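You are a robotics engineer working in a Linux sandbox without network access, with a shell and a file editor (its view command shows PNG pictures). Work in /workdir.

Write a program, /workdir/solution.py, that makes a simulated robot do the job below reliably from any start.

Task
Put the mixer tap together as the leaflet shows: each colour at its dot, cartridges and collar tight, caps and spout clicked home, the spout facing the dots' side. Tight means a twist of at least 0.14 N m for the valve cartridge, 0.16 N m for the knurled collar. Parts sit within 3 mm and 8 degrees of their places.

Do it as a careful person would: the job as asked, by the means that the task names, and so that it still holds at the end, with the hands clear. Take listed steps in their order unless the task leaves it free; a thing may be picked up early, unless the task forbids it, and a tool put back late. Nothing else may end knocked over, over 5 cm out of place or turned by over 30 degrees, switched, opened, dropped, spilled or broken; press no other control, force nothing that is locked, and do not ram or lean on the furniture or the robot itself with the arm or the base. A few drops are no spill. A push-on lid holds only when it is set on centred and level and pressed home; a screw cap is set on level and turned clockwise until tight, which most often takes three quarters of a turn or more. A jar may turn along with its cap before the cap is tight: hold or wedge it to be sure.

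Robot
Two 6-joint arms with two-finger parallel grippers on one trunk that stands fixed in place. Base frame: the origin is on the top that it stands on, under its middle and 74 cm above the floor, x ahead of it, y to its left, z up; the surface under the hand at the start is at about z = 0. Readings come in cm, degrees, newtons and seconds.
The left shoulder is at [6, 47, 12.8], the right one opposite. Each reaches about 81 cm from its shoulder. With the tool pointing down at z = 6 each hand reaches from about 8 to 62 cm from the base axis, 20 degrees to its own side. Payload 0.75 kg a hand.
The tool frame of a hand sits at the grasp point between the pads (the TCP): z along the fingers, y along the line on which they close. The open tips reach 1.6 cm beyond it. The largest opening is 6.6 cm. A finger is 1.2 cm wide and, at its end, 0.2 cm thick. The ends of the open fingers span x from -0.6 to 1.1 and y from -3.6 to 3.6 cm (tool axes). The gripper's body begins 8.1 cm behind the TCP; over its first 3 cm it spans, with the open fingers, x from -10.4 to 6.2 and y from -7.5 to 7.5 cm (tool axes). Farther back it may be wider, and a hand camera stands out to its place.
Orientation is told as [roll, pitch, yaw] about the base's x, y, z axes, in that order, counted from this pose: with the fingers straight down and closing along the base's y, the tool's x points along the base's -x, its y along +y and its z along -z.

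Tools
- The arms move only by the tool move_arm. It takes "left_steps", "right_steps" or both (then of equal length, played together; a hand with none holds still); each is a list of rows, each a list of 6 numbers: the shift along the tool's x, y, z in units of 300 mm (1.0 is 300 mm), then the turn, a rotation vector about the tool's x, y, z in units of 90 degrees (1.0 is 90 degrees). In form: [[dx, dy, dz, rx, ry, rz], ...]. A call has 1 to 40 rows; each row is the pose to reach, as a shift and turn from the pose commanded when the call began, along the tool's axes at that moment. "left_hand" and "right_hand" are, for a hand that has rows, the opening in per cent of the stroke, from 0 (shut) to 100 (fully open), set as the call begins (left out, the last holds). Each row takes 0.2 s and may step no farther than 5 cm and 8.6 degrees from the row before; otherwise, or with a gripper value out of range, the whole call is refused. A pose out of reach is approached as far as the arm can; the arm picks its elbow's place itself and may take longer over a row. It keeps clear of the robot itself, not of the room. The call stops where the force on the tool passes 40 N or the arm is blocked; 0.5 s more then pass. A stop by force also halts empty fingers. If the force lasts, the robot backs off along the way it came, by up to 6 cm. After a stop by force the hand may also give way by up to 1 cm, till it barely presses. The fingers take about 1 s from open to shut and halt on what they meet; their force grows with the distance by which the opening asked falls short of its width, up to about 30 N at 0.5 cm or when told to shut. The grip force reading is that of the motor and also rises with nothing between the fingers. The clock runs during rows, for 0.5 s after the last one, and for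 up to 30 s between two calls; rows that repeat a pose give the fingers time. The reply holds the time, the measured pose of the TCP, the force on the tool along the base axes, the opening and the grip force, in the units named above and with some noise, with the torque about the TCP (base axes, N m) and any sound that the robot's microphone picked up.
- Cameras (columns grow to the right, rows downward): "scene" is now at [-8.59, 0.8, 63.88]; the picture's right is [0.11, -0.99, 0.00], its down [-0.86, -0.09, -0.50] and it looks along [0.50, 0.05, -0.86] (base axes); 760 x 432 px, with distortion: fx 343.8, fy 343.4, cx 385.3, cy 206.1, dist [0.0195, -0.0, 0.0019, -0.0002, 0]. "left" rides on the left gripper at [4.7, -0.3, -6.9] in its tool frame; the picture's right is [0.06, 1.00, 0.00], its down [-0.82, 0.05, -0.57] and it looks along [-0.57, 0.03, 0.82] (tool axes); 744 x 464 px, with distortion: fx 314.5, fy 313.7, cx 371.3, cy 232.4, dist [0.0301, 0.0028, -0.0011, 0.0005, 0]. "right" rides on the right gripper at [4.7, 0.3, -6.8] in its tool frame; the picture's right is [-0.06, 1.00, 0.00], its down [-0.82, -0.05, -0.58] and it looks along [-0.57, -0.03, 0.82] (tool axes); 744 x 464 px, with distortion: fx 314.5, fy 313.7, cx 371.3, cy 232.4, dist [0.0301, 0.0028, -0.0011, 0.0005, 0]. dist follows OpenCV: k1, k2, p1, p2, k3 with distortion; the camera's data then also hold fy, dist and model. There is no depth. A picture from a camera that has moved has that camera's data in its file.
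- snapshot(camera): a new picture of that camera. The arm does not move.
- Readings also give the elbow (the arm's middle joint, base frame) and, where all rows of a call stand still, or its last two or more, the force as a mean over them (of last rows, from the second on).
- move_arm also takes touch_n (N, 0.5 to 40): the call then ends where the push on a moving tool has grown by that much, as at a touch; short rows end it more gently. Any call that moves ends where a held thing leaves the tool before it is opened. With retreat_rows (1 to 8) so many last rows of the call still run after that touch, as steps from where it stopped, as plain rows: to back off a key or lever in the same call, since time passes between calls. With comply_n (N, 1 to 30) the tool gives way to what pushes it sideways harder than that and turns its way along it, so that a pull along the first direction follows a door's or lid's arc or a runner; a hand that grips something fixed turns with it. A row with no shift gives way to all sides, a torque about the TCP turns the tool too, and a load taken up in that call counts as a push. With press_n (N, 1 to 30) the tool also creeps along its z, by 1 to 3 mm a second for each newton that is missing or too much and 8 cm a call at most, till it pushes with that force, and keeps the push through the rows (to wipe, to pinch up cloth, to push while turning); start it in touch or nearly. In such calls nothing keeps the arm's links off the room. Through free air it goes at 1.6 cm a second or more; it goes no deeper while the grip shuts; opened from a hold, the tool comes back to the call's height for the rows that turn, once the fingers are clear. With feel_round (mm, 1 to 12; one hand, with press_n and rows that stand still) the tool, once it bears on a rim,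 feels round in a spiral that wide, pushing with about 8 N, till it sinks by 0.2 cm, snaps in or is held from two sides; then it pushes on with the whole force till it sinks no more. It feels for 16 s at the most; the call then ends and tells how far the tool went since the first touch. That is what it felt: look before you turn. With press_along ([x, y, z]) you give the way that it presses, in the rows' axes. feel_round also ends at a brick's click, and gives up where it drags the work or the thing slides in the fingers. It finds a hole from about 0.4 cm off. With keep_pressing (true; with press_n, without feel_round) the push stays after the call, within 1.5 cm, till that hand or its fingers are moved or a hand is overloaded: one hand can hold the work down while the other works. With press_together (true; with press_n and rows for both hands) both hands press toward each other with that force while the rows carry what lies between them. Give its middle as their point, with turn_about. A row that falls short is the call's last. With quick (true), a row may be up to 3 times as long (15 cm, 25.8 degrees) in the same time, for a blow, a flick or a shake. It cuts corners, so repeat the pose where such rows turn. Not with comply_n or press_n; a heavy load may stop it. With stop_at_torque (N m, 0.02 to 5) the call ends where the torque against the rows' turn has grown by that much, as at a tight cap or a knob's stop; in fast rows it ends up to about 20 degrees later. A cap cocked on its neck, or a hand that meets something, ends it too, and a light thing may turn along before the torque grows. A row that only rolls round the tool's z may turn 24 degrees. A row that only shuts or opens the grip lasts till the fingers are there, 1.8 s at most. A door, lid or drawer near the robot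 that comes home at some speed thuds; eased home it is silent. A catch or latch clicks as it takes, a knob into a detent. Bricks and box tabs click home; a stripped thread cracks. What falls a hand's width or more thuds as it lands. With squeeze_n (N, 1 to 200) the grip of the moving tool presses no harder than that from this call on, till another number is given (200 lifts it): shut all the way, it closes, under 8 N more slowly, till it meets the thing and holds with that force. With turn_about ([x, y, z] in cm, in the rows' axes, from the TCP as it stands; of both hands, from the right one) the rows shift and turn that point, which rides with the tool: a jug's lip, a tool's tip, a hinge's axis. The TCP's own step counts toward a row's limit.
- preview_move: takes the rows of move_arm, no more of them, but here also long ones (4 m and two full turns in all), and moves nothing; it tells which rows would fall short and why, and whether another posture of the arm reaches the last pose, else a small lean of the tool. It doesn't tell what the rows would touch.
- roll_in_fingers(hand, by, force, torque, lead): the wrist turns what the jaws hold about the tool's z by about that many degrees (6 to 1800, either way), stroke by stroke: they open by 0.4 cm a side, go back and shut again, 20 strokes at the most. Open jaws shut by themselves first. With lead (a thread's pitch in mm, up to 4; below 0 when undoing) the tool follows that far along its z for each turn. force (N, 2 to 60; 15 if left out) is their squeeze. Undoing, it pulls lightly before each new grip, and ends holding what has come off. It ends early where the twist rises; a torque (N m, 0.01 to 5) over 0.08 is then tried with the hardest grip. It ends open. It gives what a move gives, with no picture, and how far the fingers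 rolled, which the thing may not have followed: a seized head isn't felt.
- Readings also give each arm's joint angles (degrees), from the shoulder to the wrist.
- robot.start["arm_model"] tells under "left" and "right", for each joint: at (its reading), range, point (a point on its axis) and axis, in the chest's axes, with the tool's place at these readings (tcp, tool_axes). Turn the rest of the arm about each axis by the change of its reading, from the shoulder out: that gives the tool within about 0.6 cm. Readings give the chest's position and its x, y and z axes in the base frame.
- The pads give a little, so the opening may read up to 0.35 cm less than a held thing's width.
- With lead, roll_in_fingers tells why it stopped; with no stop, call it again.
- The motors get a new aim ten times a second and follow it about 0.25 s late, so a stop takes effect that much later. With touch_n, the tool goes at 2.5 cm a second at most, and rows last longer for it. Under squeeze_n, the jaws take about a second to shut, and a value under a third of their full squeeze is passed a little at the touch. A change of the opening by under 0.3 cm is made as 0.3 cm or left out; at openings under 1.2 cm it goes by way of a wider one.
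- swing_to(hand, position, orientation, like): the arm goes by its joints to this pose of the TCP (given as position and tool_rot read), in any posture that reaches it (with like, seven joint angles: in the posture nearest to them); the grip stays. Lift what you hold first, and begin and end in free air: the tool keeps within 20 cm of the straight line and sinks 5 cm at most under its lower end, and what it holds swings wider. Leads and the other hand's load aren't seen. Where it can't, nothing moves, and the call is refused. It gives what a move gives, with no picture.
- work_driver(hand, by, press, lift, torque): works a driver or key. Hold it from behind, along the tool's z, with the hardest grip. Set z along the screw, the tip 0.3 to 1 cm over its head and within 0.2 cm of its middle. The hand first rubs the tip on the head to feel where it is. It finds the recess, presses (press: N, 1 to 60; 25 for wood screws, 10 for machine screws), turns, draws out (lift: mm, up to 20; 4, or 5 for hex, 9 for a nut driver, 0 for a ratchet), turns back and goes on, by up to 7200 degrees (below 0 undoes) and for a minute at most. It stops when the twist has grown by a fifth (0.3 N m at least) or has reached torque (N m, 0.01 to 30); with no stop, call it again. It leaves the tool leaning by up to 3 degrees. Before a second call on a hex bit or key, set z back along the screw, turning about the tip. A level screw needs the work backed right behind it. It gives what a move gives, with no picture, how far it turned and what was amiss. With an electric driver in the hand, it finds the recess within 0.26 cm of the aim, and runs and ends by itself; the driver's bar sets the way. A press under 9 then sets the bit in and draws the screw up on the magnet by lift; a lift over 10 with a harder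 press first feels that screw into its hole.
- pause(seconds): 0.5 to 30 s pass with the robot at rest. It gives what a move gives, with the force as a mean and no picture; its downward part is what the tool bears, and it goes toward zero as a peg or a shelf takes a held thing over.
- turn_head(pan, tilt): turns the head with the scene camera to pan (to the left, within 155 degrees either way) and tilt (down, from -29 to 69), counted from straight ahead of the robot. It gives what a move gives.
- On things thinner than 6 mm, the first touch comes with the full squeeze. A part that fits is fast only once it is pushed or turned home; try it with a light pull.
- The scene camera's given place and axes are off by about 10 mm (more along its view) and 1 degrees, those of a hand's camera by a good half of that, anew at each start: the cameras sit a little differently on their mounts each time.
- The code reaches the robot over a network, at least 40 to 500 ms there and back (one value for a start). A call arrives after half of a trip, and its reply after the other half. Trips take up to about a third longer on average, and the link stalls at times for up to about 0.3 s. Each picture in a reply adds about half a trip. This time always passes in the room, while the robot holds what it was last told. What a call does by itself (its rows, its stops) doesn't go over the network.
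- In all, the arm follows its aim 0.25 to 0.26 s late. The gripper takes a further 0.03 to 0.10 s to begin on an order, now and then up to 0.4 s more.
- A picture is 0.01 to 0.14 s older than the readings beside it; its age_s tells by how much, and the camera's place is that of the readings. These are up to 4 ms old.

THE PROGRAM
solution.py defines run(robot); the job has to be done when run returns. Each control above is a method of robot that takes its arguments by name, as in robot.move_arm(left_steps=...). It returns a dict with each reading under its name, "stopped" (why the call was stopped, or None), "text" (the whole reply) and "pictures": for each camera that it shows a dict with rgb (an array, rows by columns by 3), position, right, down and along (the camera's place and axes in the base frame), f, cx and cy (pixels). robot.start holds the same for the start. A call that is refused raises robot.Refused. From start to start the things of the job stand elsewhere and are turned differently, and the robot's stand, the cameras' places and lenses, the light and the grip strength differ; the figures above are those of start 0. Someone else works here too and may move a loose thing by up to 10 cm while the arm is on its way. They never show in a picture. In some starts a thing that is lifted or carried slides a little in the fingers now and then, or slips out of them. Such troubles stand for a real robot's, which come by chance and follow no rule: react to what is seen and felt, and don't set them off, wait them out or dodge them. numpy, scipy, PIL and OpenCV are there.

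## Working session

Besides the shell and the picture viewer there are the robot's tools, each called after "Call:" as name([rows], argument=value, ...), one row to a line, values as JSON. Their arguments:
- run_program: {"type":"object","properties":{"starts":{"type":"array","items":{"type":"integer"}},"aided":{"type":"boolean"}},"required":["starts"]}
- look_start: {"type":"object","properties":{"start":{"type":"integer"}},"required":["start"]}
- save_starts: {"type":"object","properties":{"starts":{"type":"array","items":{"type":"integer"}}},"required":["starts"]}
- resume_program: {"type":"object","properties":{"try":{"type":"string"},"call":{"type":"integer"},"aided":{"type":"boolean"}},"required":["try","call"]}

Start 0 reads:
time_s: 0.0
left_position: [31.43, 16.1, 24.12]
left_tool_rot: [0.6, 0.5, -0.2]
left_ft_force: [0.3, -0.5, 0.5]
left_wrist_torque: [0.01, -0.01, 0.0]
left_gripper_width: 6.6
left_grip_force: 0.2
left_joint angles: [50.5, 8.7, 0.0, 76.4, 0.0, 95.7, 50.3]
left_elbow: [12.6, 38.91, 41.59]
right_position: [34.26, -8.3, 23.99]
right_tool_rot: [-0.8, 0.6, 0.2]
right_ft_force: [-0.5, 0.9, -0.4]
right_wrist_torque: [0.02, 0.0, 0.0]
right_gripper_width: 6.6
right_grip_force: 0.0
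right_joint angles: [53.8, 27.6, 0.0, 48.3, 0.0, 105.2, 53.6]
right_elbow: [17.31, -31.5, 36.6]
chest position: [-0.01, 0.01, 12.8]
chest axes: [[1.0, 0.0004, 0.0], [-0.0004, 1.0, 0.0], [0.0, 0.0, 1.0]]
head pan, tilt: [6.2, 59.7]
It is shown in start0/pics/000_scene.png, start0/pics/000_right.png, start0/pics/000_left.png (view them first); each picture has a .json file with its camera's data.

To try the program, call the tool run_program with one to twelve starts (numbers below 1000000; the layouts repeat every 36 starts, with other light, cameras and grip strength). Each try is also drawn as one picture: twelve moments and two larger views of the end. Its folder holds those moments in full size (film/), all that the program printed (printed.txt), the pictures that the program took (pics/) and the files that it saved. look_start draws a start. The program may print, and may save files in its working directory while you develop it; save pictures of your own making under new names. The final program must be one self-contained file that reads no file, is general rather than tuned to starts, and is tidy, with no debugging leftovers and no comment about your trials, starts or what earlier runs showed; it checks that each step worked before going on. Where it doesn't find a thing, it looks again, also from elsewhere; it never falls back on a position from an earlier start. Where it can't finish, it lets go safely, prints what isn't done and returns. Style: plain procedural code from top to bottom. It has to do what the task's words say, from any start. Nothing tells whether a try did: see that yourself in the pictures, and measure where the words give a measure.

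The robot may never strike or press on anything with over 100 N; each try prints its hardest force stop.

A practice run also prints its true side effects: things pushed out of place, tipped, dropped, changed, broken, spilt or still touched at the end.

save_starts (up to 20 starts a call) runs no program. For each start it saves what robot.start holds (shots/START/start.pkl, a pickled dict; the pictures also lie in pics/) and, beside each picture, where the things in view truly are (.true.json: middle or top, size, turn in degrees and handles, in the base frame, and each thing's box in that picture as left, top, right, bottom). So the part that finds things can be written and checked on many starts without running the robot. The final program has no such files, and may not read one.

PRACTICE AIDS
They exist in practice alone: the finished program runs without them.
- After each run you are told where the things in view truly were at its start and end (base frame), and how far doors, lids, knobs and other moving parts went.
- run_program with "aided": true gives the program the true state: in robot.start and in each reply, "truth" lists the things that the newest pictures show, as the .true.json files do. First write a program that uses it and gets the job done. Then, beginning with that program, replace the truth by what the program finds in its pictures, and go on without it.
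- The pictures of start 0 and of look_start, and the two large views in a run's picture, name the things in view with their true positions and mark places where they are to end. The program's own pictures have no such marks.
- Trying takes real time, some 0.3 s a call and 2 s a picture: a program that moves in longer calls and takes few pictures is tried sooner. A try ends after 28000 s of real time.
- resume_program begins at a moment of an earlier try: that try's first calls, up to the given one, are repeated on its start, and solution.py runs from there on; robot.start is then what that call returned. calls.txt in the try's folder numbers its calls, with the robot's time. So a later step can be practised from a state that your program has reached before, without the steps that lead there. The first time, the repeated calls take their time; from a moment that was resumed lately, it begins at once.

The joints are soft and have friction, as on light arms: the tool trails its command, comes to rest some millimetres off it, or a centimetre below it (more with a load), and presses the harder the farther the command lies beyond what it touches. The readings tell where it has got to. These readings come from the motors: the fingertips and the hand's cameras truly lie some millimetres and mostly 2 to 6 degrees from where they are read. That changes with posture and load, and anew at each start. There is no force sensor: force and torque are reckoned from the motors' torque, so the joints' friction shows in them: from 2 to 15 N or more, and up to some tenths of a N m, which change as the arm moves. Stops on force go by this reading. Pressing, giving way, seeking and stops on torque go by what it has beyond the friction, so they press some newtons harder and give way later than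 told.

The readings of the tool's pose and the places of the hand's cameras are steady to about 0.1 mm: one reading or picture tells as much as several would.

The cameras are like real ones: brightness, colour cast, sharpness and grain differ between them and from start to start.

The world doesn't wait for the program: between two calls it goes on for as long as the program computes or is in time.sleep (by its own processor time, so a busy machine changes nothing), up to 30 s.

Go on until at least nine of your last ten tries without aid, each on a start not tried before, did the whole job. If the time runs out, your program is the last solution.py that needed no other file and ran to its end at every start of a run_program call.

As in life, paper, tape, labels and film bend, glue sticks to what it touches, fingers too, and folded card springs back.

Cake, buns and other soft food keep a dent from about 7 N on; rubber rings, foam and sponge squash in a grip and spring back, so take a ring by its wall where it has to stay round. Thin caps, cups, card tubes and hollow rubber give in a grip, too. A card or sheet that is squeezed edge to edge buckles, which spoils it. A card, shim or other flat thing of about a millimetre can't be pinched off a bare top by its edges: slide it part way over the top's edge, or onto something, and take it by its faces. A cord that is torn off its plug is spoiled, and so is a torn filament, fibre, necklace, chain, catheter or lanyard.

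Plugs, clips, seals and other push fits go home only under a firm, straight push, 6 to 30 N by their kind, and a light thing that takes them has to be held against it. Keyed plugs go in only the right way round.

```bash
cd /workdir; ls -laR . | head -50; cat start0/pics/*.json; nproc; free -g; python3 -V; pip list 2>/dev/null
```

```text
.:
total 16
drwxr-xr-x  4 agent agent 4096 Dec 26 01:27 .
drwxr-xr-x 22 root  root  4096 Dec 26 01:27 ..
drwxr-xr-x  2 agent agent 4096 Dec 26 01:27 pics
drwxr-xr-x  3 agent agent 4096 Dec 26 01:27 start0

./pics:
total 8
drwxr-xr-x 2 agent agent 4096 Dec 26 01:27 .
drwxr-xr-x 4 agent agent 4096 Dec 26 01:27 ..

./start0:
total 12
drwxr-xr-x 3 agent agent 4096 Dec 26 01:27 .
drwxr-xr-x 4 agent agent 4096 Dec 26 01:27 ..
drwxr-xr-x 2 agent agent 4096 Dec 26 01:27 pics

./start0/pics:
total 1372
drwxr-xr-x 2 agent agent   4096 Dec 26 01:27 .
drwxr-xr-x 3 agent agent   4096 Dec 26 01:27 ..
-rw-r--r-- 1 agent agent    272 Jan  1  1970 000_left.json
-rw-r--r-- 1 agent agent 536089 Jan  1  1970 000_left.png
-rw-r--r-- 1 agent agent    272 Jan  1  1970 000_right.json
-rw-r--r-- 1 agent agent 404017 Jan  1  1970 000_right.png
-rw-r--r-- 1 agent agent    267 Jan  1  1970 000_scene.json
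-rw-r--r-- 1 agent agent 438730 Jan  1  1970 000_scene.png
{"position": [26.8, 15.66, 30.94], "right": [-0.0585, 0.9983, 0.0118], "down": [0.8226, 0.0415, 0.5673], "along": [0.5658, 0.0428, -0.8234], "f": 314.5, "cx": 371.3, "cy": 232.4, "fy": 313.7, "dist": [0.0301, 0.0028, -0.0011, 0.0005, 0], "model": "radial", "age_s": 0.045}{"position": [29.57, -8.01, 30.8], "right": [0.0525, 0.9986, -0.0149], "down": [0.8234, -0.0348, 0.5664], "along": [0.5651, -0.042, -0.8239], "f": 314.5, "cx": 371.3, "cy": 232.4, "fy": 313.7, "dist": [0.0301, 0.0028, -0.0011, 0.0005, 0], "model": "radial", "age_s": 0.03}{"position": [-8.59, 0.8, 63.88], "right": [0.1083, -0.9941, 0.0], "down": [-0.8586, -0.0935, -0.504], "along": [0.501, 0.0546, -0.8637], "f": 343.8, "cx": 385.3, "cy": 206.1, "fy": 343.4, "dist": [0.0195, -0.0, 0.0019, -0.0002, 0], "model": "radial", "age_s": 0.044}2
               total        used        free      shared  buff/cache   available
Mem:               3           0           3           0           0           3
Swap:              0           0           0
Python 3.13.15
```

View /workdir/start0/pics/000_scene.png

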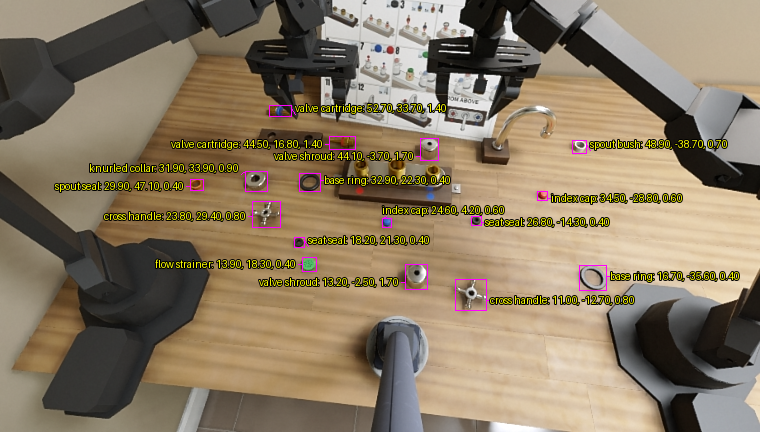

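View /workdir/start0/pics/000_right.png

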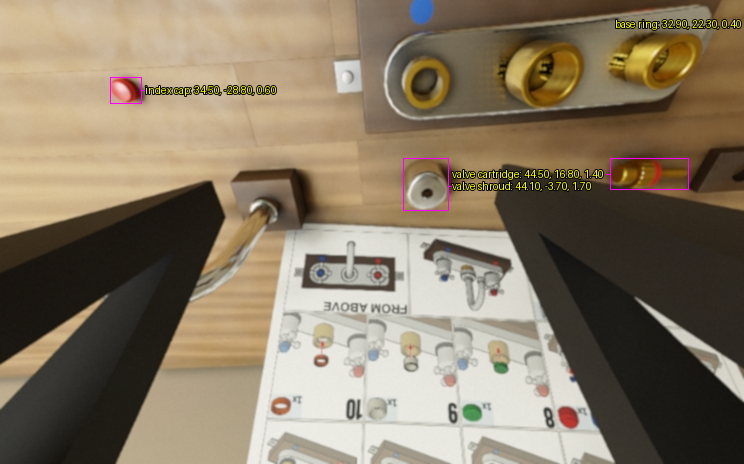

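View /workdir/start0/pics/000_left.png

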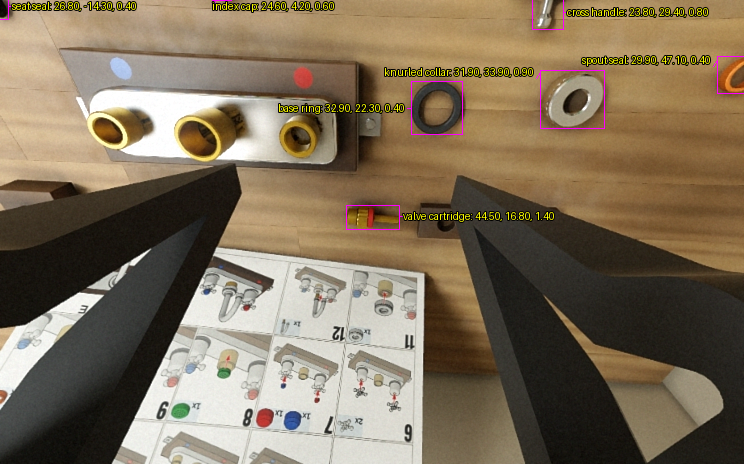

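Call:
save_starts(starts=[0,1,2,3,4,5,6,7,8,9,10,11,12,13,14,15,16,17,18,19])

```text
shots/0: start.pkl, pics/000_scene.true.json, pics/000_right.true.json, pics/000_left.true.json
shots/1: start.pkl, pics/000_scene.true.json, pics/000_right.true.json, pics/000_left.true.json
shots/2: start.pkl, pics/000_scene.true.json, pics/000_right.true.json, pics/000_left.true.json
shots/3: start.pkl, pics/000_scene.true.json, pics/000_right.true.json, pics/000_left.true.json
shots/4: start.pkl, pics/000_scene.true.json, pics/000_right.true.json, pics/000_left.true.json
shots/5: start.pkl, pics/000_scene.true.json, pics/000_right.true.json, pics/000_left.true.json
shots/6: start.pkl, pics/000_scene.true.json, pics/000_right.true.json, pics/000_left.true.json
shots/7: start.pkl, pics/000_scene.true.json, pics/000_right.true.json, pics/000_left.true.json
shots/8: start.pkl, pics/000_scene.true.json, pics/000_right.true.json, pics/000_left.true.json
shots/9: start.pkl, pics/000_scene.true.json, pics/000_right.true.json, pics/000_left.true.json
shots/10: start.pkl, pics/000_scene.true.json, pics/000_right.true.json, pics/000_left.true.json
shots/11: start.pkl, pics/000_scene.true.json, pics/000_right.true.json, pics/000_left.true.json
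shots/12: start.pkl, pics/000_scene.true.json, pics/000_right.true.json, pics/000_left.true.json
shots/13: start.pkl, pics/000_scene.true.json, pics/000_right.true.json, pics/000_left.true.json
shots/14: start.pkl, pics/000_scene.true.json, pics/000_right.true.json, pics/000_left.true.json
shots/15: start.pkl, pics/000_scene.true.json, pics/000_right.true.json, pics/000_left.true.json
shots/16: start.pkl, pics/000_scene.true.json, pics/000_right.true.json, pics/000_left.true.json
shots/17: start.pkl, pics/000_scene.true.json, pics/000_right.true.json, pics/000_left.true.json
shots/18: start.pkl, pics/000_scene.true.json, pics/000_right.true.json, pics/000_left.true.json
shots/19: start.pkl, pics/000_scene.true.json, pics/000_right.true.json, pics/000_left.true.json
```

Call:
look_start(start=1)

```text
time_s: 0.0
left_position: [32.74, 13.14, 24.08]
left_tool_rot: [0.6, 0.6, -0.3]
left_ft_force: [0.7, 0.0, -0.2]
left_wrist_torque: [0.04, 0.04, 0.0]
left_gripper_width: 6.59
left_grip_force: 0.0
left_joint angles: [51.7, 15.4, 0.0, 67.1, 0.1, 98.4, 51.4]
left_elbow: [14.5, 36.29, 40.11]
right_position: [31.94, -14.99, 24.14]
right_tool_rot: [-0.6, 0.5, 0.2]
right_ft_force: [0.1, -0.4, 0.0]
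right_wrist_torque: [-0.01, 0.03, 0.02]
right_gripper_width: 6.59
right_grip_force: 0.0
right_joint angles: [51.0, 11.2, 0.0, 73.0, 0.0, 96.6, 50.7]
right_elbow: [13.3, -37.88, 41.09]
chest position: [0.01, -0.0, 12.78]
chest axes: [[1.0, 0.0, 0.0], [0.0, 1.0, 0.0], [0.0, 0.0, 1.0]]
head pan, tilt: [1.6, 61.7]
pictures: runs/002_start1/pics/000_scene.png, runs/002_start1/pics/000_right.png, runs/002_start1/pics/000_left.png
```

```bash
cd /workdir; ls -R shots/0 runs; cat shots/0/pics/000_scene.true.json; echo; python3 -c "
import pickle
d=pickle.load(open('shots/0/start.pkl','rb'))
for k,v in d.items():
    if k=='pictures':
        for c,p in v.items(): print(c,{a:(b if a!='rgb' else b.shape) for a,b in p.items()})
    else: print(k,':',v)
"; python3 -c "
import numpy, scipy, cv2, PIL; print(numpy.__version__, scipy.__version__, cv2.__version__, PIL.__version__)"; which gcc g++ cc; python3 -c "import torch" ; python3 -c "import sklearn"; python3 -c "import matplotlib"
```

```text
runs:
002_start1

runs/002_start1:
pics

runs/002_start1/pics:
000_left.json
000_left.png
000_right.json
000_right.png
000_scene.json
000_scene.png

shots/0:
pics
start.pkl

shots/0/pics:
000_left.json
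000_left.png
000_left.true.json
000_right.json
000_right.png
000_right.true.json
000_scene.json
000_scene.png
000_scene.true.json
{"time_s": 0.0, "things": [{"name": "seat seal", "centre": [18.2, 21.3, 0.4], "size": [1.8, 1.8, 0.8], "yaw": 157.0, "tilt": 0, "foot_top_z": [0.0, 0.8], "box": [294, 237, 304, 247]}, {"name": "base ring", "centre": [32.9, 22.3, 0.4], "size": [4.6, 4.6, 0.8], "yaw": 90.0, "tilt": 0, "foot_top_z": [0.0, 0.8], "box": [299, 173, 320, 191]}, {"name": "valve shroud", "centre": [44.1, -3.7, 1.7], "size": [4.0, 4.0, 3.4], "yaw": -103.0, "tilt": 0, "foot_top_z": [0.0, 3.4], "box": [420, 138, 438, 160]}, {"name": "cross handle", "centre": [23.8, 29.4, 0.8], "size": [5.7, 5.7, 1.6], "yaw": 92.0, "tilt": 0, "foot_top_z": [0.0, 1.6], "box": [252, 201, 280, 227]}, {"name": "seat seal", "centre": [26.8, -14.3, 0.4], "size": [1.8, 1.8, 0.8], "yaw": -156.0, "tilt": 0, "foot_top_z": [0.0, 0.8], "box": [471, 216, 481, 225]}, {"name": "base ring", "centre": [16.7, -35.6, 0.4], "size": [4.6, 4.6, 0.8], "yaw": -61.0, "tilt": 0, "foot_top_z": [0.0, 0.8], "box": [579, 265, 606, 290]}, {"name": "valve shroud", "centre": [13.2, -2.5, 1.7], "size": [4.0, 4.0, 3.4], "yaw": 75.0, "tilt": 0, "foot_top_z": [0.0, 3.4], "box": [405, 264, 427, 289]}, {"name": "cross handle", "centre": [11.0, -12.7, 0.8], "size": [5.7, 5.7, 1.6], "yaw": 168.0, "tilt": 0, "foot_top_z": [0.0, 1.6], "box": [455, 279, 486, 310]}, {"name": "flow strainer", "centre": [13.9, 18.3, 0.4], "size": [2.5, 2.5, 0.8], "yaw": -99.0, "tilt": 0, "foot_top_z": [0.0, 0.8], "box": [302, 257, 316, 271]}, {"name": "spout bush", "centre": [48.9, -38.7, 0.7], "size": [2.5, 2.5, 1.4], "yaw": -160.0, "tilt": 0, "foot_top_z": [0.0, 1.4], "box": [572, 140, 586, 153]}, {"name": "spout seal", "centre": [29.9, 47.1, 0.4], "size":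 [2.5, 2.5, 0.8], "yaw": -31.0, "tilt": 0, "foot_top_z": [0.0, 0.8], "box": [190, 179, 203, 190]}, {"name": "valve cartridge", "centre": [44.5, 16.8, 1.4], "size": [2.7, 2.7, 5.8], "yaw": 87.0, "tilt": 90, "foot_top_z": [0.0, 2.7], "box": [329, 136, 355, 149]}, {"name": "index cap", "centre": [34.5, -28.8, 0.6], "size": [1.8, 1.8, 1.2], "yaw": -41.0, "tilt": 0, "foot_top_z": [0.0, 1.2], "box": [537, 191, 547, 200]}, {"name": "valve cartridge", "centre": [52.7, 33.7, 1.4], "size": [2.7, 2.7, 5.8], "yaw": -101.0, "tilt": 90, "foot_top_z": [0.0, 2.7], "box": [269, 105, 291, 116]}, {"name": "index cap", "centre": [24.6, 4.2, 0.6], "size": [1.8, 1.8, 1.2], "yaw": -70.0, "tilt": 0, "foot_top_z": [0.0, 1.2], "box": [382, 218, 391, 227]}, {"name": "knurled collar", "centre": [31.9, 33.9, 0.9], "size": [4.4, 4.4, 1.8], "yaw": -108.0, "tilt": 0, "foot_top_z": [0.0, 1.8], "box": [245, 171, 267, 191]}]}
stopped : None
text : time_s: 0.0
left_position: [31.43, 16.1, 24.12]
left_tool_rot: [0.6, 0.5, -0.2]
left_ft_force: [0.3, -0.5, 0.5]
left_wrist_torque: [0.01, -0.01, 0.0]
left_gripper_width: 6.6
left_grip_force: 0.2
left_joint angles: [50.5, 8.7, 0.0, 76.4, 0.0, 95.7, 50.3]
left_elbow: [12.6, 38.91, 41.59]
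right_position: [34.26, -8.3, 23.99]
right_tool_rot: [-0.8, 0.6, 0.2]
right_ft_force: [-0.5, 0.9, -0.4]
right_wrist_torque: [0.02, 0.0, 0.0]
right_gripper_width: 6.6
right_grip_force: 0.0
right_joint angles: [53.8, 27.6, 0.0, 48.3, 0.0, 105.2, 53.6]
right_elbow: [17.31, -31.5, 36.6]
chest position: [-0.01, 0.01, 12.8]
chest axes: [[1.0, 0.0004, 0.0], [-0.0004, 1.0, 0.0], [0.0, 0.0, 1.0]]
head pan, tilt: [6.2, 59.7]
time_s : 0.0
left_position : [31.43, 16.1, 24.12]
left_tool_rot : [0.6, 0.5, -0.2]
left_ft_force : [0.3, -0.5, 0.5]
left_wrist_torque : [0.01, -0.01, 0.0]
left_gripper_width : 6.6
left_grip_force : 0.2
left_joint angles : [50.5, 8.7, 0.0, 76.4, 0.0, 95.7, 50.3]
left_elbow : [12.6, 38.91, 41.59]
right_position : [34.26, -8.3, 23.99]
right_tool_rot : [-0.8, 0.6, 0.2]
right_ft_force : [-0.5, 0.9, -0.4]
right_wrist_torque : [0.02, 0.0, 0.0]
right_gripper_width : 6.6
right_grip_force : 0.0
right_joint angles : [53.8, 27.6, 0.0, 48.3, 0.0, 105.2, 53.6]
right_elbow : [17.31, -31.5, 36.6]
chest position : [-0.01, 0.01, 12.8]
chest axes : [[1.0, 0.0004, 0.0], [-0.0004, 1.0, 0.0], [0.0, 0.0, 1.0]]
head pan, tilt : [6.2, 59.7]
scene {'position': array([-8.59,  0.8 , 63.88]), 'right': array([ 0.1083, -0.9941,  0.    ]), 'down': array([-0.8586, -0.0935, -0.504 ]), 'along': array([ 0.501 ,  0.0546, -0.8637]), 'f': 343.8, 'cx': 385.3, 'cy': 206.1, 'fy': 343.4, 'dist': array([ 0.0195, -0.    ,  0.0019, -0.0002,  0.    ]), 'model': 'radial', 'age_s': 0.044, 'rgb': (432, 760, 3)}
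right {'position': array([29.57, -8.01, 30.8 ]), 'right': array([ 0.0525,  0.9986, -0.0149]), 'down': array([ 0.8234, -0.0348,  0.5664]), 'along': array([ 0.5651, -0.042 , -0.8239]), 'f': 314.5, 'cx': 371.3, 'cy': 232.4, 'fy': 313.7, 'dist': array([ 0.0301,  0.0028, -0.0011,  0.0005,  0.    ]), 'model': 'radial', 'age_s': 0.03, 'rgb': (464, 744, 3)}
left {'position': array([26.8 , 15.66, 30.94]), 'right': array([-0.0585,  0.9983,  0.0118]), 'down': array([0.8226, 0.0415, 0.5673]), 'along': array([ 0.5658,  0.0428, -0.8234]), 'f': 314.5, 'cx': 371.3, 'cy': 232.4, 'fy': 313.7, 'dist': array([ 0.0301,  0.0028, -0.0011,  0.0005,  0.    ]), 'model': 'radial', 'age_s': 0.045, 'rgb': (464, 744, 3)}
arm_model : {'left': {'at': [50.54, 8.72, 0.0, 76.43, 0.02, 95.71, 50.27], 'range': [[-175.0, 175.0], [-104.0, 70.0], [0.0, 0.0], [2.0, 178.0], [-175.0, 175.0], [-105.0, 126.0], [-175.0, 175.0]], 'point': [[6.0, 47.0, -4.8], [6.0, 47.0, 0.0], [6.0, 47.0, 0.0], [12.63, 38.94, 28.75], [25.29, 23.56, 30.45], [31.63, 15.86, 31.29], [31.52, 15.98, 20.82]], 'axis': [[0.0, 0.0, -1.0], [0.7721, 0.6355, 0.0], [0.0, 0.0, 0.0], [0.7721, 0.6355, 0.0], [-0.6332, 0.7693, -0.0847], [0.7721, 0.6355, -0.0004], [0.0097, -0.0112, 0.9999]], 'slides': [False, False, False, False, False, False, False], 'tcp': [31.44, 16.09, 11.32], 'tool_axes': [[-1.0, 0.0039, 0.0089], [0.004, 0.9999, 0.0112], [-0.0089, 0.0112, -0.9999]]}, 'right': {'at': [53.84, 27.58, 0.0, 48.28, 0.01, 105.16, 53.57], 'range': [[-175.0, 175.0], [-104.0, 70.0], [0.0, 0.0], [2.0, 178.0], [-175.0, 175.0], [-105.0, 126.0], [-175.0, 175.0]], 'point': [[6.0, -47.0, -4.8], [6.0, -47.0, 0.0], [6.0, -47.0, 0.0], [17.31, -31.53, 23.84], [28.75, -15.87, 28.73], [34.47, -8.04, 31.17], [34.36, -8.19, 20.7]], 'axis': [[0.0, 0.0, 1.0], [-0.8074, 0.5901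, 0.0], [0.0, 0.0, 0.0], [-0.8074, 0.5901, 0.0], [0.5722, 0.7829, 0.2444], [-0.8074, 0.59, 0.0001], [-0.0106, -0.0143, -0.9998]], 'slides': [False, False, False, False, False, False, False], 'tcp': [34.27, -8.32, 11.2], 'tool_axes': [[-0.9999, -0.0039, 0.0099], [-0.004, 0.9999, -0.0142], [-0.0098, -0.0143, -0.9999]]}}
2.3.5 1.16.1 4.12.0 12.3.0which: no gcc in (/usr/local/sbin:/usr/local/bin:/usr/sbin:/usr/bin:/sbin:/bin)
which: no g++ in (/usr/local/sbin:/usr/local/bin:/usr/sbin:/usr/bin:/sbin:/bin)
which: no cc in (/usr/local/sbin:/usr/local/bin:/usr/sbin:/usr/bin:/sbin:/bin)
Traceback (most recent call last):
  File "<string>", line 1, in <module>
    import torch
ModuleNotFoundError: No module named 'torch'
Traceback (most recent call last):
  File "<string>", line 1, in <module>
    import sklearn
ModuleNotFoundError: No module named 'sklearn'
Traceback (most recent call last):
  File "<string>", line 1, in <module>
    import matplotlib
ModuleNotFoundError: No module named 'matplotlib'
```

View /workdir/runs/002_start1/pics/000_scene.png

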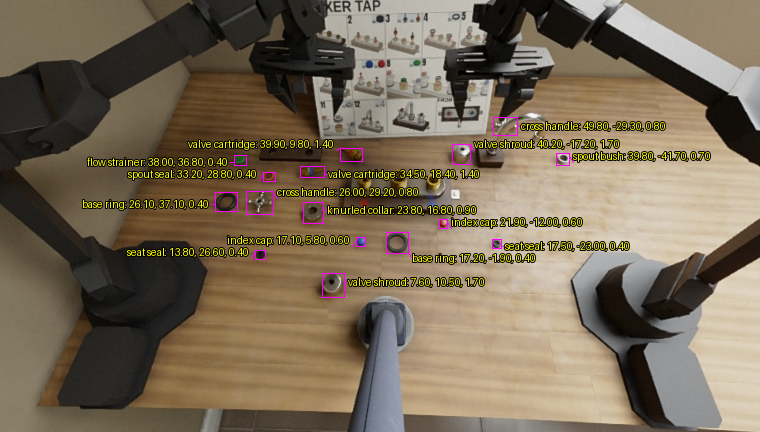

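```bash
cd /workdir; mkdir -p tmp; cat > tools_mont.py <<'E'
import sys, cv2, numpy as np
def mont(files, cols, out, scale=1.0, crop=None):
    ims=[]
    for f in files:
        im=cv2.imread(f) if isinstance(f,str) else f
        if crop: im=im[crop[1]:crop[3],crop[0]:crop[2]]
        im=cv2.resize(im,None,fx=scale,fy=scale,interpolation=cv2.INTER_CUBIC if scale>1 else cv2.INTER_AREA)
        ims.append(im)
    h=max(i.shape[0] for i in ims); w=max(i.shape[1] for i in ims)
    rows=(len(ims)+cols-1)//cols
    M=np.zeros((rows*h,cols*w,3),np.uint8)
    for k,i in enumerate(ims):
        M[(k//cols)*h:(k//cols)*h+i.shape[0],(k%cols)*w:(k%cols)*w+i.shape[1]]=i
    cv2.imwrite(out,M)
E
python3 -c "
from tools_mont import *
mont([f'shots/{i}/pics/000_scene.png' for i in range(2,10)],2,'tmp/m.png',1.5,(100,60,660,340))
"
python3 - <<'E'
import json
for s in range(20):
    names={}
    for c in ['scene','left','right']:
        d=json.load(open(f'/workdir/shots/{s}/pics/000_{c}.true.json'))
        for t in d['things']:
            names[(t['name'],tuple(t.get('centre',t.get('top'))))]=t
    print(s,len(names),' | '.join(f"{k[0].split()[-1][:5]} {k[1][0]:.0f},{k[1][1]:.0f}"+(f" t{names[k]['tilt']}" if names[k].get('tilt') else '') for k in sorted(names)))
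E
```

```text
0 16 ring 17,-36 | ring 33,22 | handl 11,-13 | handl 24,29 | strai 14,18 | cap 25,4 | cap 34,-29 | colla 32,34 | seal 18,21 | seal 27,-14 | bush 49,-39 | seal 30,47 | cartr 44,17 t90 | cartr 53,34 t90 | shrou 13,-2 | shrou 44,-4
1 16 ring 17,-2 | ring 26,37 | handl 26,29 | handl 50,-29 | strai 38,37 | cap 17,6 | cap 22,-12 | colla 24,17 | seal 14,27 | seal 18,-23 | bush 40,-42 | seal 33,29 | cartr 34,18 t90 | cartr 40,10 t90 | shrou 8,10 | shrou 40,-17
2 16 ring 12,5 | ring 21,14 | handl 27,-16 | handl 37,49 | strai 20,21 | cap 14,-9 | cap 31,22 | colla 24,31 | seal 22,-2 | seal 26,6 | bush 26,-3 | seal 38,29 | cartr 49,29 t90 | cartr 55,41 t90 | shrou 15,32 | shrou 49,-7
3 16 ring 8,31 | ring 21,-31 | handl 22,20 | handl 36,-15 | strai 44,-9 | cap 18,-18 | cap 44,16 | colla 31,27 | seal 16,19 | seal 18,13 | bush 37,-27 | seal 27,33 | cartr 39,41 t90 | cartr 48,22 t90 | shrou 1,-26 | shrou 54,34
4 16 ring 13,-13 | ring 20,60 | handl 2,11 | handl 36,58 | strai 21,12 | cap -1,36 | cap 13,4 | colla 24,50 | seal 17,30 | seal 43,7 | bush 40,16 | seal 40,33 | cartr 26,42 t90 | cartr 49,54 t90 | shrou 12,15 | shrou 30,-23
5 16 ring 12,11 | ring 59,43 | handl 22,39 | handl 36,-7 | strai 33,48 | cap 36,30 | cap 41,-14 | colla 48,52 | seal 20,20 | seal 28,-22 | bush 6,-25 | seal 47,4 | cartr 40,60 t90 | cartr 49,32 t90 | shrou 27,30 | shrou 36,-28
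6 16 ring 22,42 | ring 54,-30 | handl 10,-30 | handl 37,47 | strai 24,20 | cap 27,-18 | cap 29,30 | colla 38,36 | seal 11,-8 | seal 15,4 | bush 44,16 | seal 20,26 | cartr 37,24 t90 | cartr 50,34 t90 | shrou 47,-8 | shrou 51,43
7 16 ring 0,-17 | ring 41,2 | handl 4,-32 | handl 13,15 | strai 14,6 | cap 9,23 | cap 26,-30 | colla 27,26 | seal 35,44 | seal 41,-6 | bush 27,-21 | seal 16,-13 | cartr 44,10 t90 | cartr 44,31 t90 | shrou 4,32 | shrou 42,-13
8 16 ring 19,-35 | ring 60,35 | handl 19,40 | handl 21,-8 | strai 44,1 | cap 22,23 | cap 35,-17 | colla 30,25 | seal 19,12 | seal 43,-9 | bush 14,-20 | seal 12,21 | cartr 49,18 t90 | cartr 49,28 t90 | shrou 24,-22 | shrou 47,8
9 16 ring 7,13 | ring 45,-10 | handl 23,-12 | handl 37,22 | strai 40,28 | cap 12,-12 | cap 20,15 | colla 28,36 | seal 25,-19 | seal 29,45 | bush 52,-22 | seal 25,17 | cartr 44,12 t90 | cartr 53,30 t90 | shrou 23,-1 | shrou 24,25
10 16 ring 22,-6 | ring 25,16 | handl 23,35 | handl 34,-25 | strai 48,2 | cap 16,-19 | cap 20,24 | colla 39,40 | seal 17,-12 | seal 44,5 | bush 22,-17 | seal 31,51 | cartr 48,42 t90 | cartr 49,28 t90 | shrou 10,9 | shrou 38,-14
11 16 ring 20,46 | ring 25,-9 | handl 11,27 | handl 37,-35 | strai 19,-3 | cap 24,-20 | cap 28,21 | colla 36,28 | seal 18,14 | seal 39,-16 | bush 33,-24 | seal 38,34 | cartr 41,14 t90 | cartr 51,23 t90 | shrou 17,-10 | shrou 49,16
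12 16 ring -3,31 | ring 21,-20 | handl 12,-23 | handl 25,36 | strai 0,20 | cap 18,10 | cap 28,-27 | colla 29,26 | seal 14,9 | seal 38,-12 | bush 11,-13 | seal 40,-3 | cartr 40,8 t90 | cartr 49,33 t90 | shrou 8,7 | shrou 33,-34
13 16 ring 24,-14 | ring 29,41 | handl 22,-30 | handl 33,16 | strai 46,-0 | cap 15,4 | cap 40,-34 | colla 38,26 | seal 14,-19 | seal 26,17 | bush 22,-20 | seal 9,1 | cartr 43,12 t90 | cartr 49,30 t90 | shrou 38,46 | shrou 46,-40
14 16 ring -1,23 | ring 21,-30 | handl 12,10 | handl 22,-19 | strai 17,42 | cap 4,12 | cap 15,-35 | colla 44,28 | seal 19,20 | seal 36,-0 | bush 7,-5 | seal 29,21 | cartr 24,27 t90 | cartr 39,16 t90 | shrou 13,-29 | shrou 34,-7
15 16 ring 24,2 | ring 45,5 | handl 16,-34 | handl 53,43 | strai 22,32 | cap 8,10 | cap 33,-20 | colla 40,31 | seal 27,-14 | seal 31,32 | bush 50,-28 | seal 26,26 | cartr 40,24 | cartr 50,25 t90 | shrou 14,2 | shrou 22,48
16 16 ring 16,-12 | ring 41,17 | handl 23,32 | handl 26,-10 | strai 49,1 | cap 11,18 | cap 26,-20 | colla 31,23 | seal 13,6 | seal 19,-5 | bush 44,-36 | seal 47,41 | cartr 49,33 t90 | cartr 49,17 t90 | shrou 20,12 | shrou 21,2
17 16 ring 12,23 | ring 14,13 | handl 5,10 | handl 9,-10 | strai 40,15 | cap 19,19 | cap 23,-9 | colla 33,42 | seal 24,26 | seal 32,-26 | bush 14,-3 | seal 56,29 | cartr 29,50 t90 | cartr 38,23 t90 | shrou 11,-19 | shrou 20,4
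18 16 ring 9,-21 | ring 25,24 | handl 21,-41 | handl 37,48 | strai 8,17 | cap 25,5 | cap 29,-14 | colla 21,33 | seal 26,-33 | seal 27,35 | bush 40,-31 | seal 39,26 | cartr 50,38 t90 | cartr 60,26 t90 | shrou 23,-23 | shrou 45,14
19 16 ring 12,12 | ring 22,-1 | handl 13,0 | handl 28,-38 | strai 64,28 | cap 22,19 | cap 31,-14 | colla 30,41 | seal 47,14 | seal 48,2 | bush 29,-24 | seal 47,-3 | cartr 40,23 t90 | cartr 41,32 t90 | shrou 20,11 | shrou 44,-9
```

View /workdir/tmp/m.png

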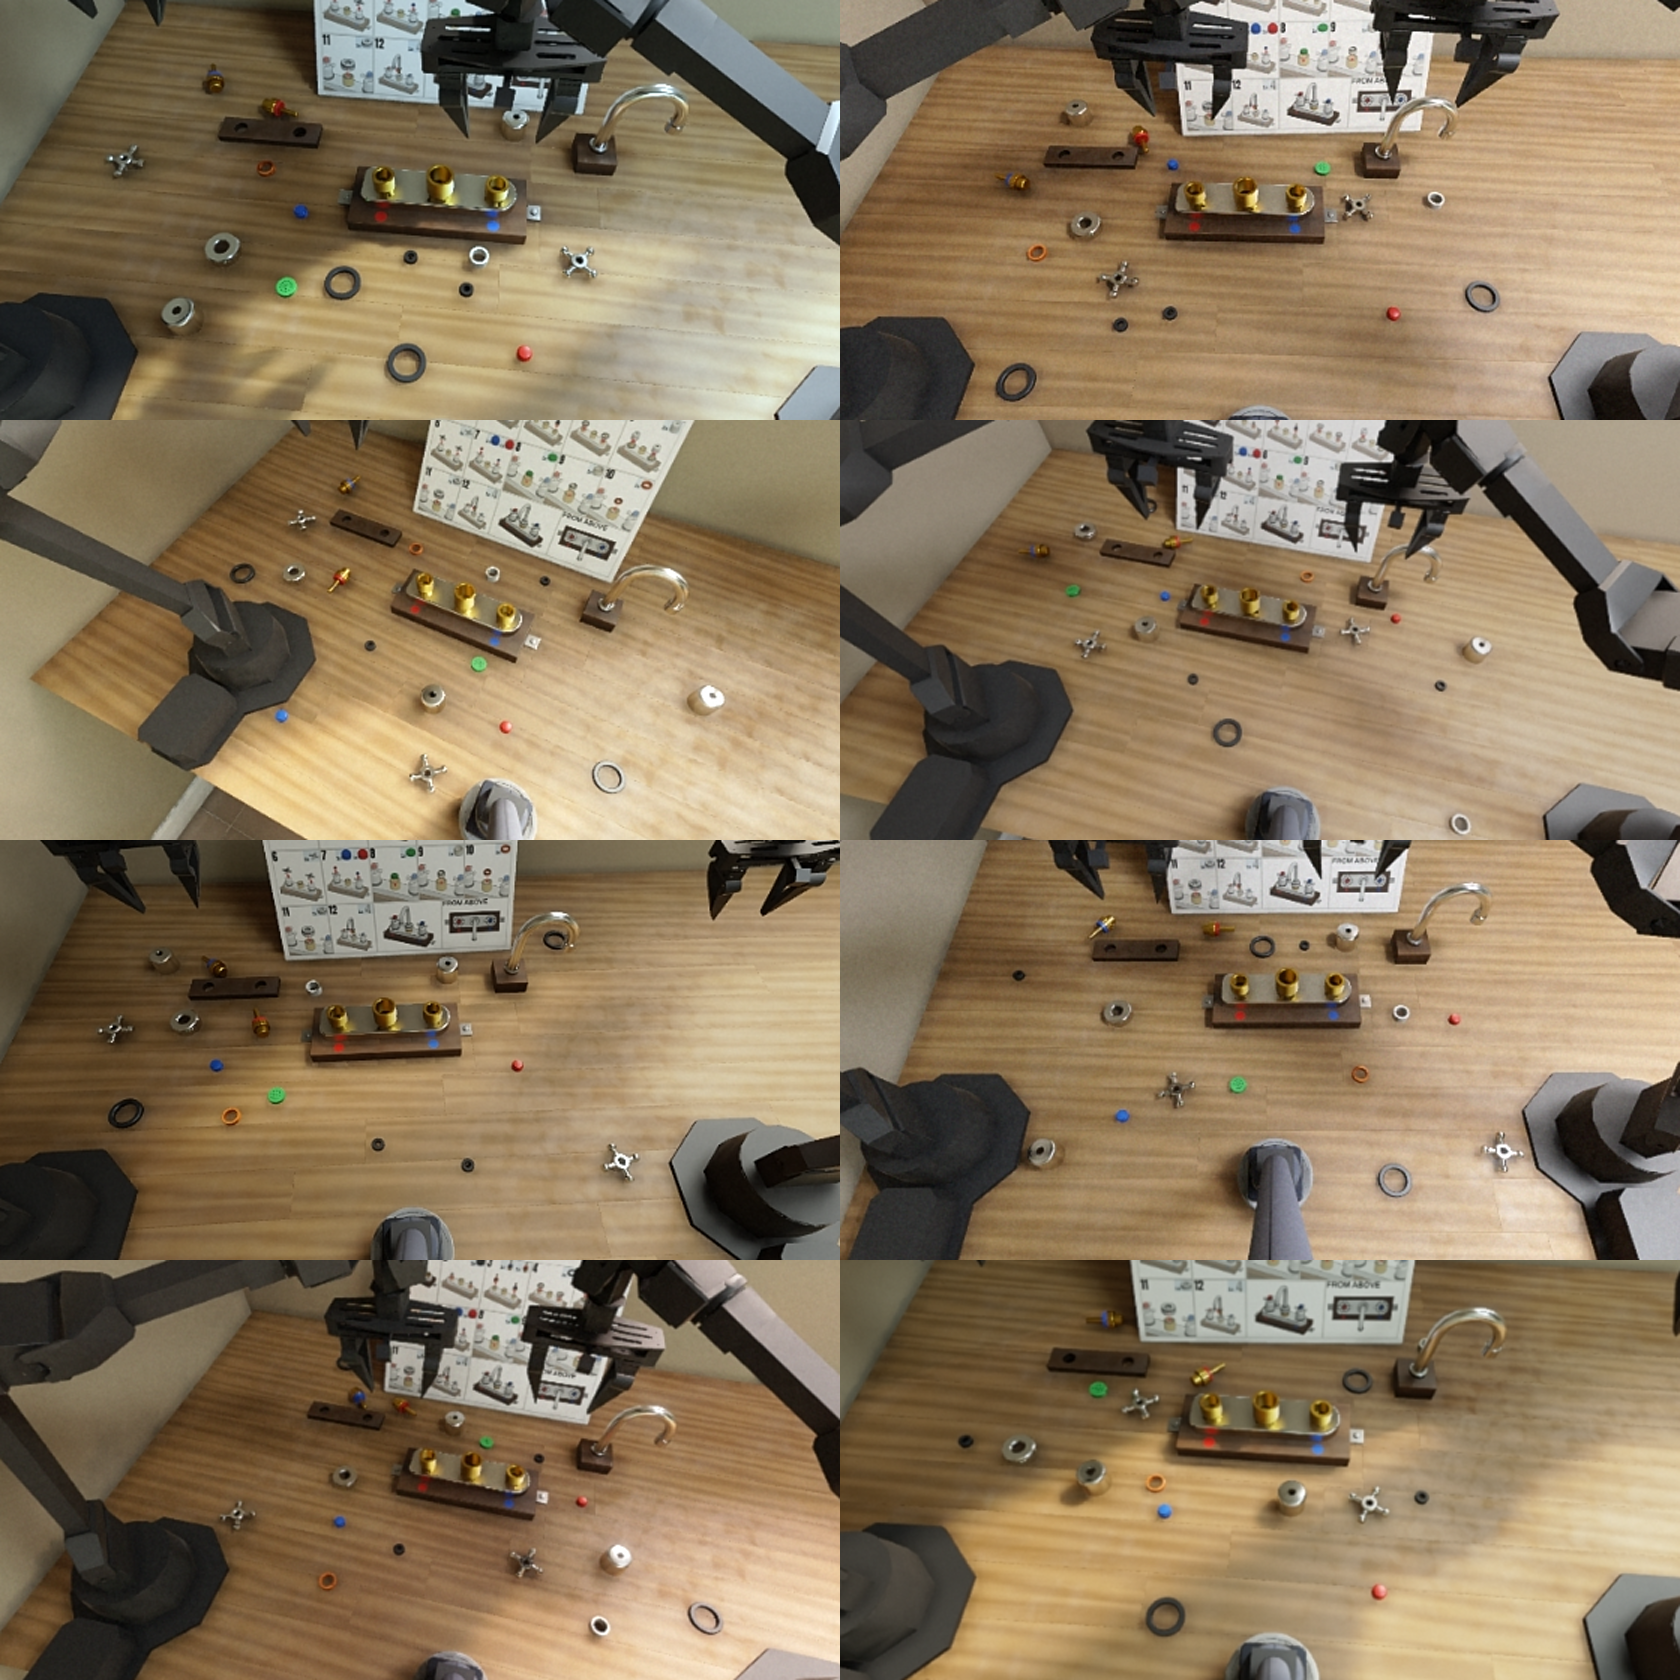

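```bash
cd /workdir; cat > solution.py <<'E'
import time, pickle
import numpy as np, cv2
from scipy.spatial.transform import Rotation as Rot
R0=np.diag([-1.,1,-1])
def rpy(r): return Rot.from_euler('xyz',r,degrees=True).as_matrix()@R0
def run(robot):
    st=robot.start
    print(type(st), [k for k in dir(robot) if not k.startswith('__')])
    print('truth', st.get('truth'))
    cmd={h:[np.array(st[h+'_position'],float),rpy(st[h+'_tool_rot'])] for h in ('left','right')}
    def go(h,p,R,hold=2,**kw):
        p0,Rc=cmd[h]; p=np.array(p,float)
        d=Rc.T@(p-p0); rv=Rot.from_matrix(Rc.T@R).as_rotvec(degrees=True)
        n=int(max(1,np.ceil(np.linalg.norm(d)/4),np.ceil(np.linalg.norm(rv)/8)))
        rows=[list(d*k/n/30)+list(rv*k/n/90) for k in range(1,n+1)]
        rows+= [rows[-1]]*hold
        t=time.time()
        r=robot.move_arm(**{h+'_steps':rows},**kw)
        cmd[h]=[p,R]
        print('GO',h,p,'took',time.time()-t,list(r['pictures']))
        print(r['text'])
        return r
    r=go('left',[30,35,28],rpy([0,0,0]))
    for p,o in [([30,0,22],[0,-40,0]),([42,10,14],[0,-40,0]),([42,-8,14],[0,-40,0]),([44,10,24],[0,-40,0]),([44,-8,24],[0,-40,0])]:
        r=go('right',p,rpy(o))
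    t=time.time()
    r=robot.snapshot(camera='scene'); print(time.time()-t, r.keys(), r['text'])
    r=robot.pause(seconds=1); print(r['text'])
    r=robot.preview_move(right_steps=[[0,0,-0.3,0,0,0],[0,0,2,0,0,0]]); print(r)
    r=robot.turn_head(pan=0,tilt=35); print(r['text'])
E
python3 - <<'E'
import json,numpy as np
c=json.load(open('/workdir/start0/pics/000_scene.json'))
def g(u,v,z=0):
    d=np.array(c['along'])+np.array(c['right'])*(u-c['cx'])/c['f']+np.array(c['down'])*(v-c['cy'])/c['fy']
    p=np.array(c['position']);return p+d*(z-p[2])/d[2]
print(g(322,127),g(491,140),g(495,160),g(340,200),g(452,205),g(260,138),g(398,345))
E
```

```text
[49.41355222 22.94499318  0.        ] [ 49.69751253 -18.61635424   0.        ] [ 43.63648028 -19.26551845   0.        ] [28.92589182 14.79394351  0.        ] [30.29449138 -9.42304538  0.        ] [44.25356024 37.22077141  0.        ] [ 0.84696193 -0.39324351  0.        ]
```

Call:
run_program(starts=[0], aided=true)

```text
start 0: the program ran to its end; ended at 18 s after 10 calls; force stops 0; side effects: none; picture: runs/003_start0/film.png
truly, at the start (base frame, cm): seat seal middle [18.2, 21.3, 0.4], turned 157.0 degrees; base ring middle [32.9, 22.3, 0.4], turned 90.0 degrees; valve shroud middle [44.1, -3.7, 1.7], turned -103.0 degrees; cross handle middle [23.8, 29.4, 0.8], turned 92.0 degrees; seat seal middle [26.8, -14.3, 0.4], turned -156.0 degrees; base ring middle [16.7, -35.6, 0.4], turned -61.0 degrees; valve shroud middle [13.2, -2.5, 1.7], turned 75.0 degrees; cross handle middle [11.0, -12.7, 0.8], turned 168.0 degrees; flow strainer middle [13.9, 18.3, 0.4], turned -99.0 degrees; spout bush middle [48.9, -38.7, 0.7], turned -160.0 degrees; spout seal middle [29.9, 47.1, 0.4], turned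 -31.0 degrees; valve cartridge middle [44.5, 16.8, 1.4], turned 87.0 degrees; index cap middle [34.5, -28.8, 0.6], turned -41.0 degrees; valve cartridge middle [52.7, 33.7, 1.4], turned -101.0 degrees; index cap middle [24.6, 4.2, 0.6], turned -70.0 degrees; knurled collar middle [31.9, 33.9, 0.9], turned -108.0 degrees
truly, at the end (base frame, cm): base ring middle [32.9, 22.3, 0.4], turned 90.0 degrees; valve shroud middle [44.1, -3.7, 1.7], turned -103.0 degrees; cross handle middle [23.8, 29.4, 0.8], turned 92.0 degrees; seat seal middle [26.8, -14.3, 0.4], turned -156.0 degrees; spout bush middle [48.9, -38.7, 0.7], turned -160.0 degrees; spout seal middle [29.9, 47.1, 0.4], turned -31.0 degrees; valve cartridge middle [44.5, 16.8, 1.4], turned 87.0 degrees; index cap middle [34.5, -28.8, 0.6], turned -41.0 degrees; valve cartridge middle [52.7, 33.7, 1.4], turned -101.0 degrees; index cap middle [24.6, 4.2, 0.6], turned -70.0 degrees; knurled collar middle [31.9, 33.9, 0.9], turned -108.0 degrees; tap spout middle [45.0, -23.4, 7.7], turned 0.0 degrees; mixer tap leaflet middle [60.1, 1.6, 13.3], turned -96.0 degrees
[4.0, 4.0, 3.4], 'yaw': -103.0, 'tilt': 0, 'foot_top_z': [0.0, 3.4]}, {'name': 'cross handle', 'centre': [23.8, 29.4, 0.8], 'size': [5.7, 5.7, 1.6], 'yaw': 92.0, 'tilt': 0, 'foot_top_z': [0.0, 1.6]}, {'name': 'seat seal', 'centre': [26.8, -14.3, 0.4], 'size': [1.8, 1.8, 0.8], 'yaw': -156.0, 'tilt': 0, 'foot_top_z': [0.0, 0.8]}, {'name': 'base ring', 'centre': [16.7, -35.6, 0.4], 'size': [4.6, 4.6, 0.8], 'yaw': -61.0, 'tilt': 0, 'foot_top_z': [0.0, 0.8]}, {'name': 'valve shroud', 'centre': [13.2, -2.5, 1.7], 'size': [4.0, 4.0, 3.4], 'yaw': 75.0, 'tilt': 0, 'foot_top_z': [0.0, 3.4]}, {'name': 'cross handle', 'centre': [11.0, -12.7, 0.8], 'size': [5.7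, 5.7, 1.6], 'yaw': 168.0, 'tilt': 0, 'foot_top_z': [0.0, 1.6]}, {'name': 'flow strainer', 'centre': [13.9, 18.3, 0.4], 'size': [2.5, 2.5, 0.8], 'yaw': -99.0, 'tilt': 0, 'foot_top_z': [0.0, 0.8]}, {'name': 'spout bush', 'centre': [48.9, -38.7, 0.7], 'size': [2.5, 2.5, 1.4], 'yaw': -160.0, 'tilt': 0, 'foot_top_z': [0.0, 1.4]}, {'name': 'spout seal', 'centre': [29.9, 47.1, 0.4], 'size': [2.5, 2.5, 0.8], 'yaw': -31.0, 'tilt': 0, 'foot_top_z': [0.0, 0.8]}, {'name': 'valve cartridge', 'centre': [44.5, 16.8, 1.4], 'size': [2.7, 2.7, 5.8], 'yaw': 87.0, 'tilt': 90, 'foot_top_z': [0.0, 2.7]}, {'name': 'index cap', 'centre': [34.5, -28.8, 0.6], 'size': [1.8, 1.8, 1.2], 'yaw': -41.0, 'tilt': 0, 'foot_top_z': [0.0, 1.2]}, {'name': 'valve cartridge', 'centre': [52.7, 33.7, 1.4], 'size': [2.7, 2.7, 5.8], 'yaw': -101.0, 'tilt': 90, 'foot_top_z': [0.0, 2.7]}, {'name': 'index cap', 'centre': [24.6, 4.2, 0.6], 'size': [1.8, 1.8, 1.2], 'yaw': -70.0, 'tilt': 0, 'foot_top_z': [0.0, 1.2]}, {'name': 'knurled collar', 'centre': [31.9, 33.9, 0.9], 'size': [4.4, 4.4, 1.8], 'yaw': -108.0, 'tilt': 0, 'foot_top_z': [0.0, 1.8]}], 'pictures': {}}
time_s: 17.3
left_position: [30.01, 34.82, 27.94]
left_tool_rot: [-0.1, 0.2, 0.0]
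left_ft_force: [1.4, -1.0, 1.2]
left_wrist_torque: [-0.01, -0.06, 0.01]
left_gripper_width: 6.6
left_grip_force: 0.0
left_joint angles: [26.7, -16.2, 0.0, 97.3, 0.2, 99.1, 26.7]
left_elbow: [3.62, 48.2, 43.32]
right_position: [40.14, -14.87, 23.63]
right_tool_rot: [-0.4, -39.6, 0.1]
right_ft_force: [3.1, 5.2, 0.6]
right_wrist_torque: [-0.1, -0.04, -0.06]
right_gripper_width: 6.6
right_grip_force: 0.1
right_joint angles: [56.4, 5.6, 0.0, 90.2, -36.1, 64.9, 66.5]
right_elbow: [10.9, -39.6, 42.11]
chest position: [-0.01, 0.01, 12.8]
chest axes: [[1.0, 0.0, 0.0], [0.0, 1.0, 0.0], [0.0, 0.0, 1.0]]
head pan, tilt: [0.0, 35.1]
```

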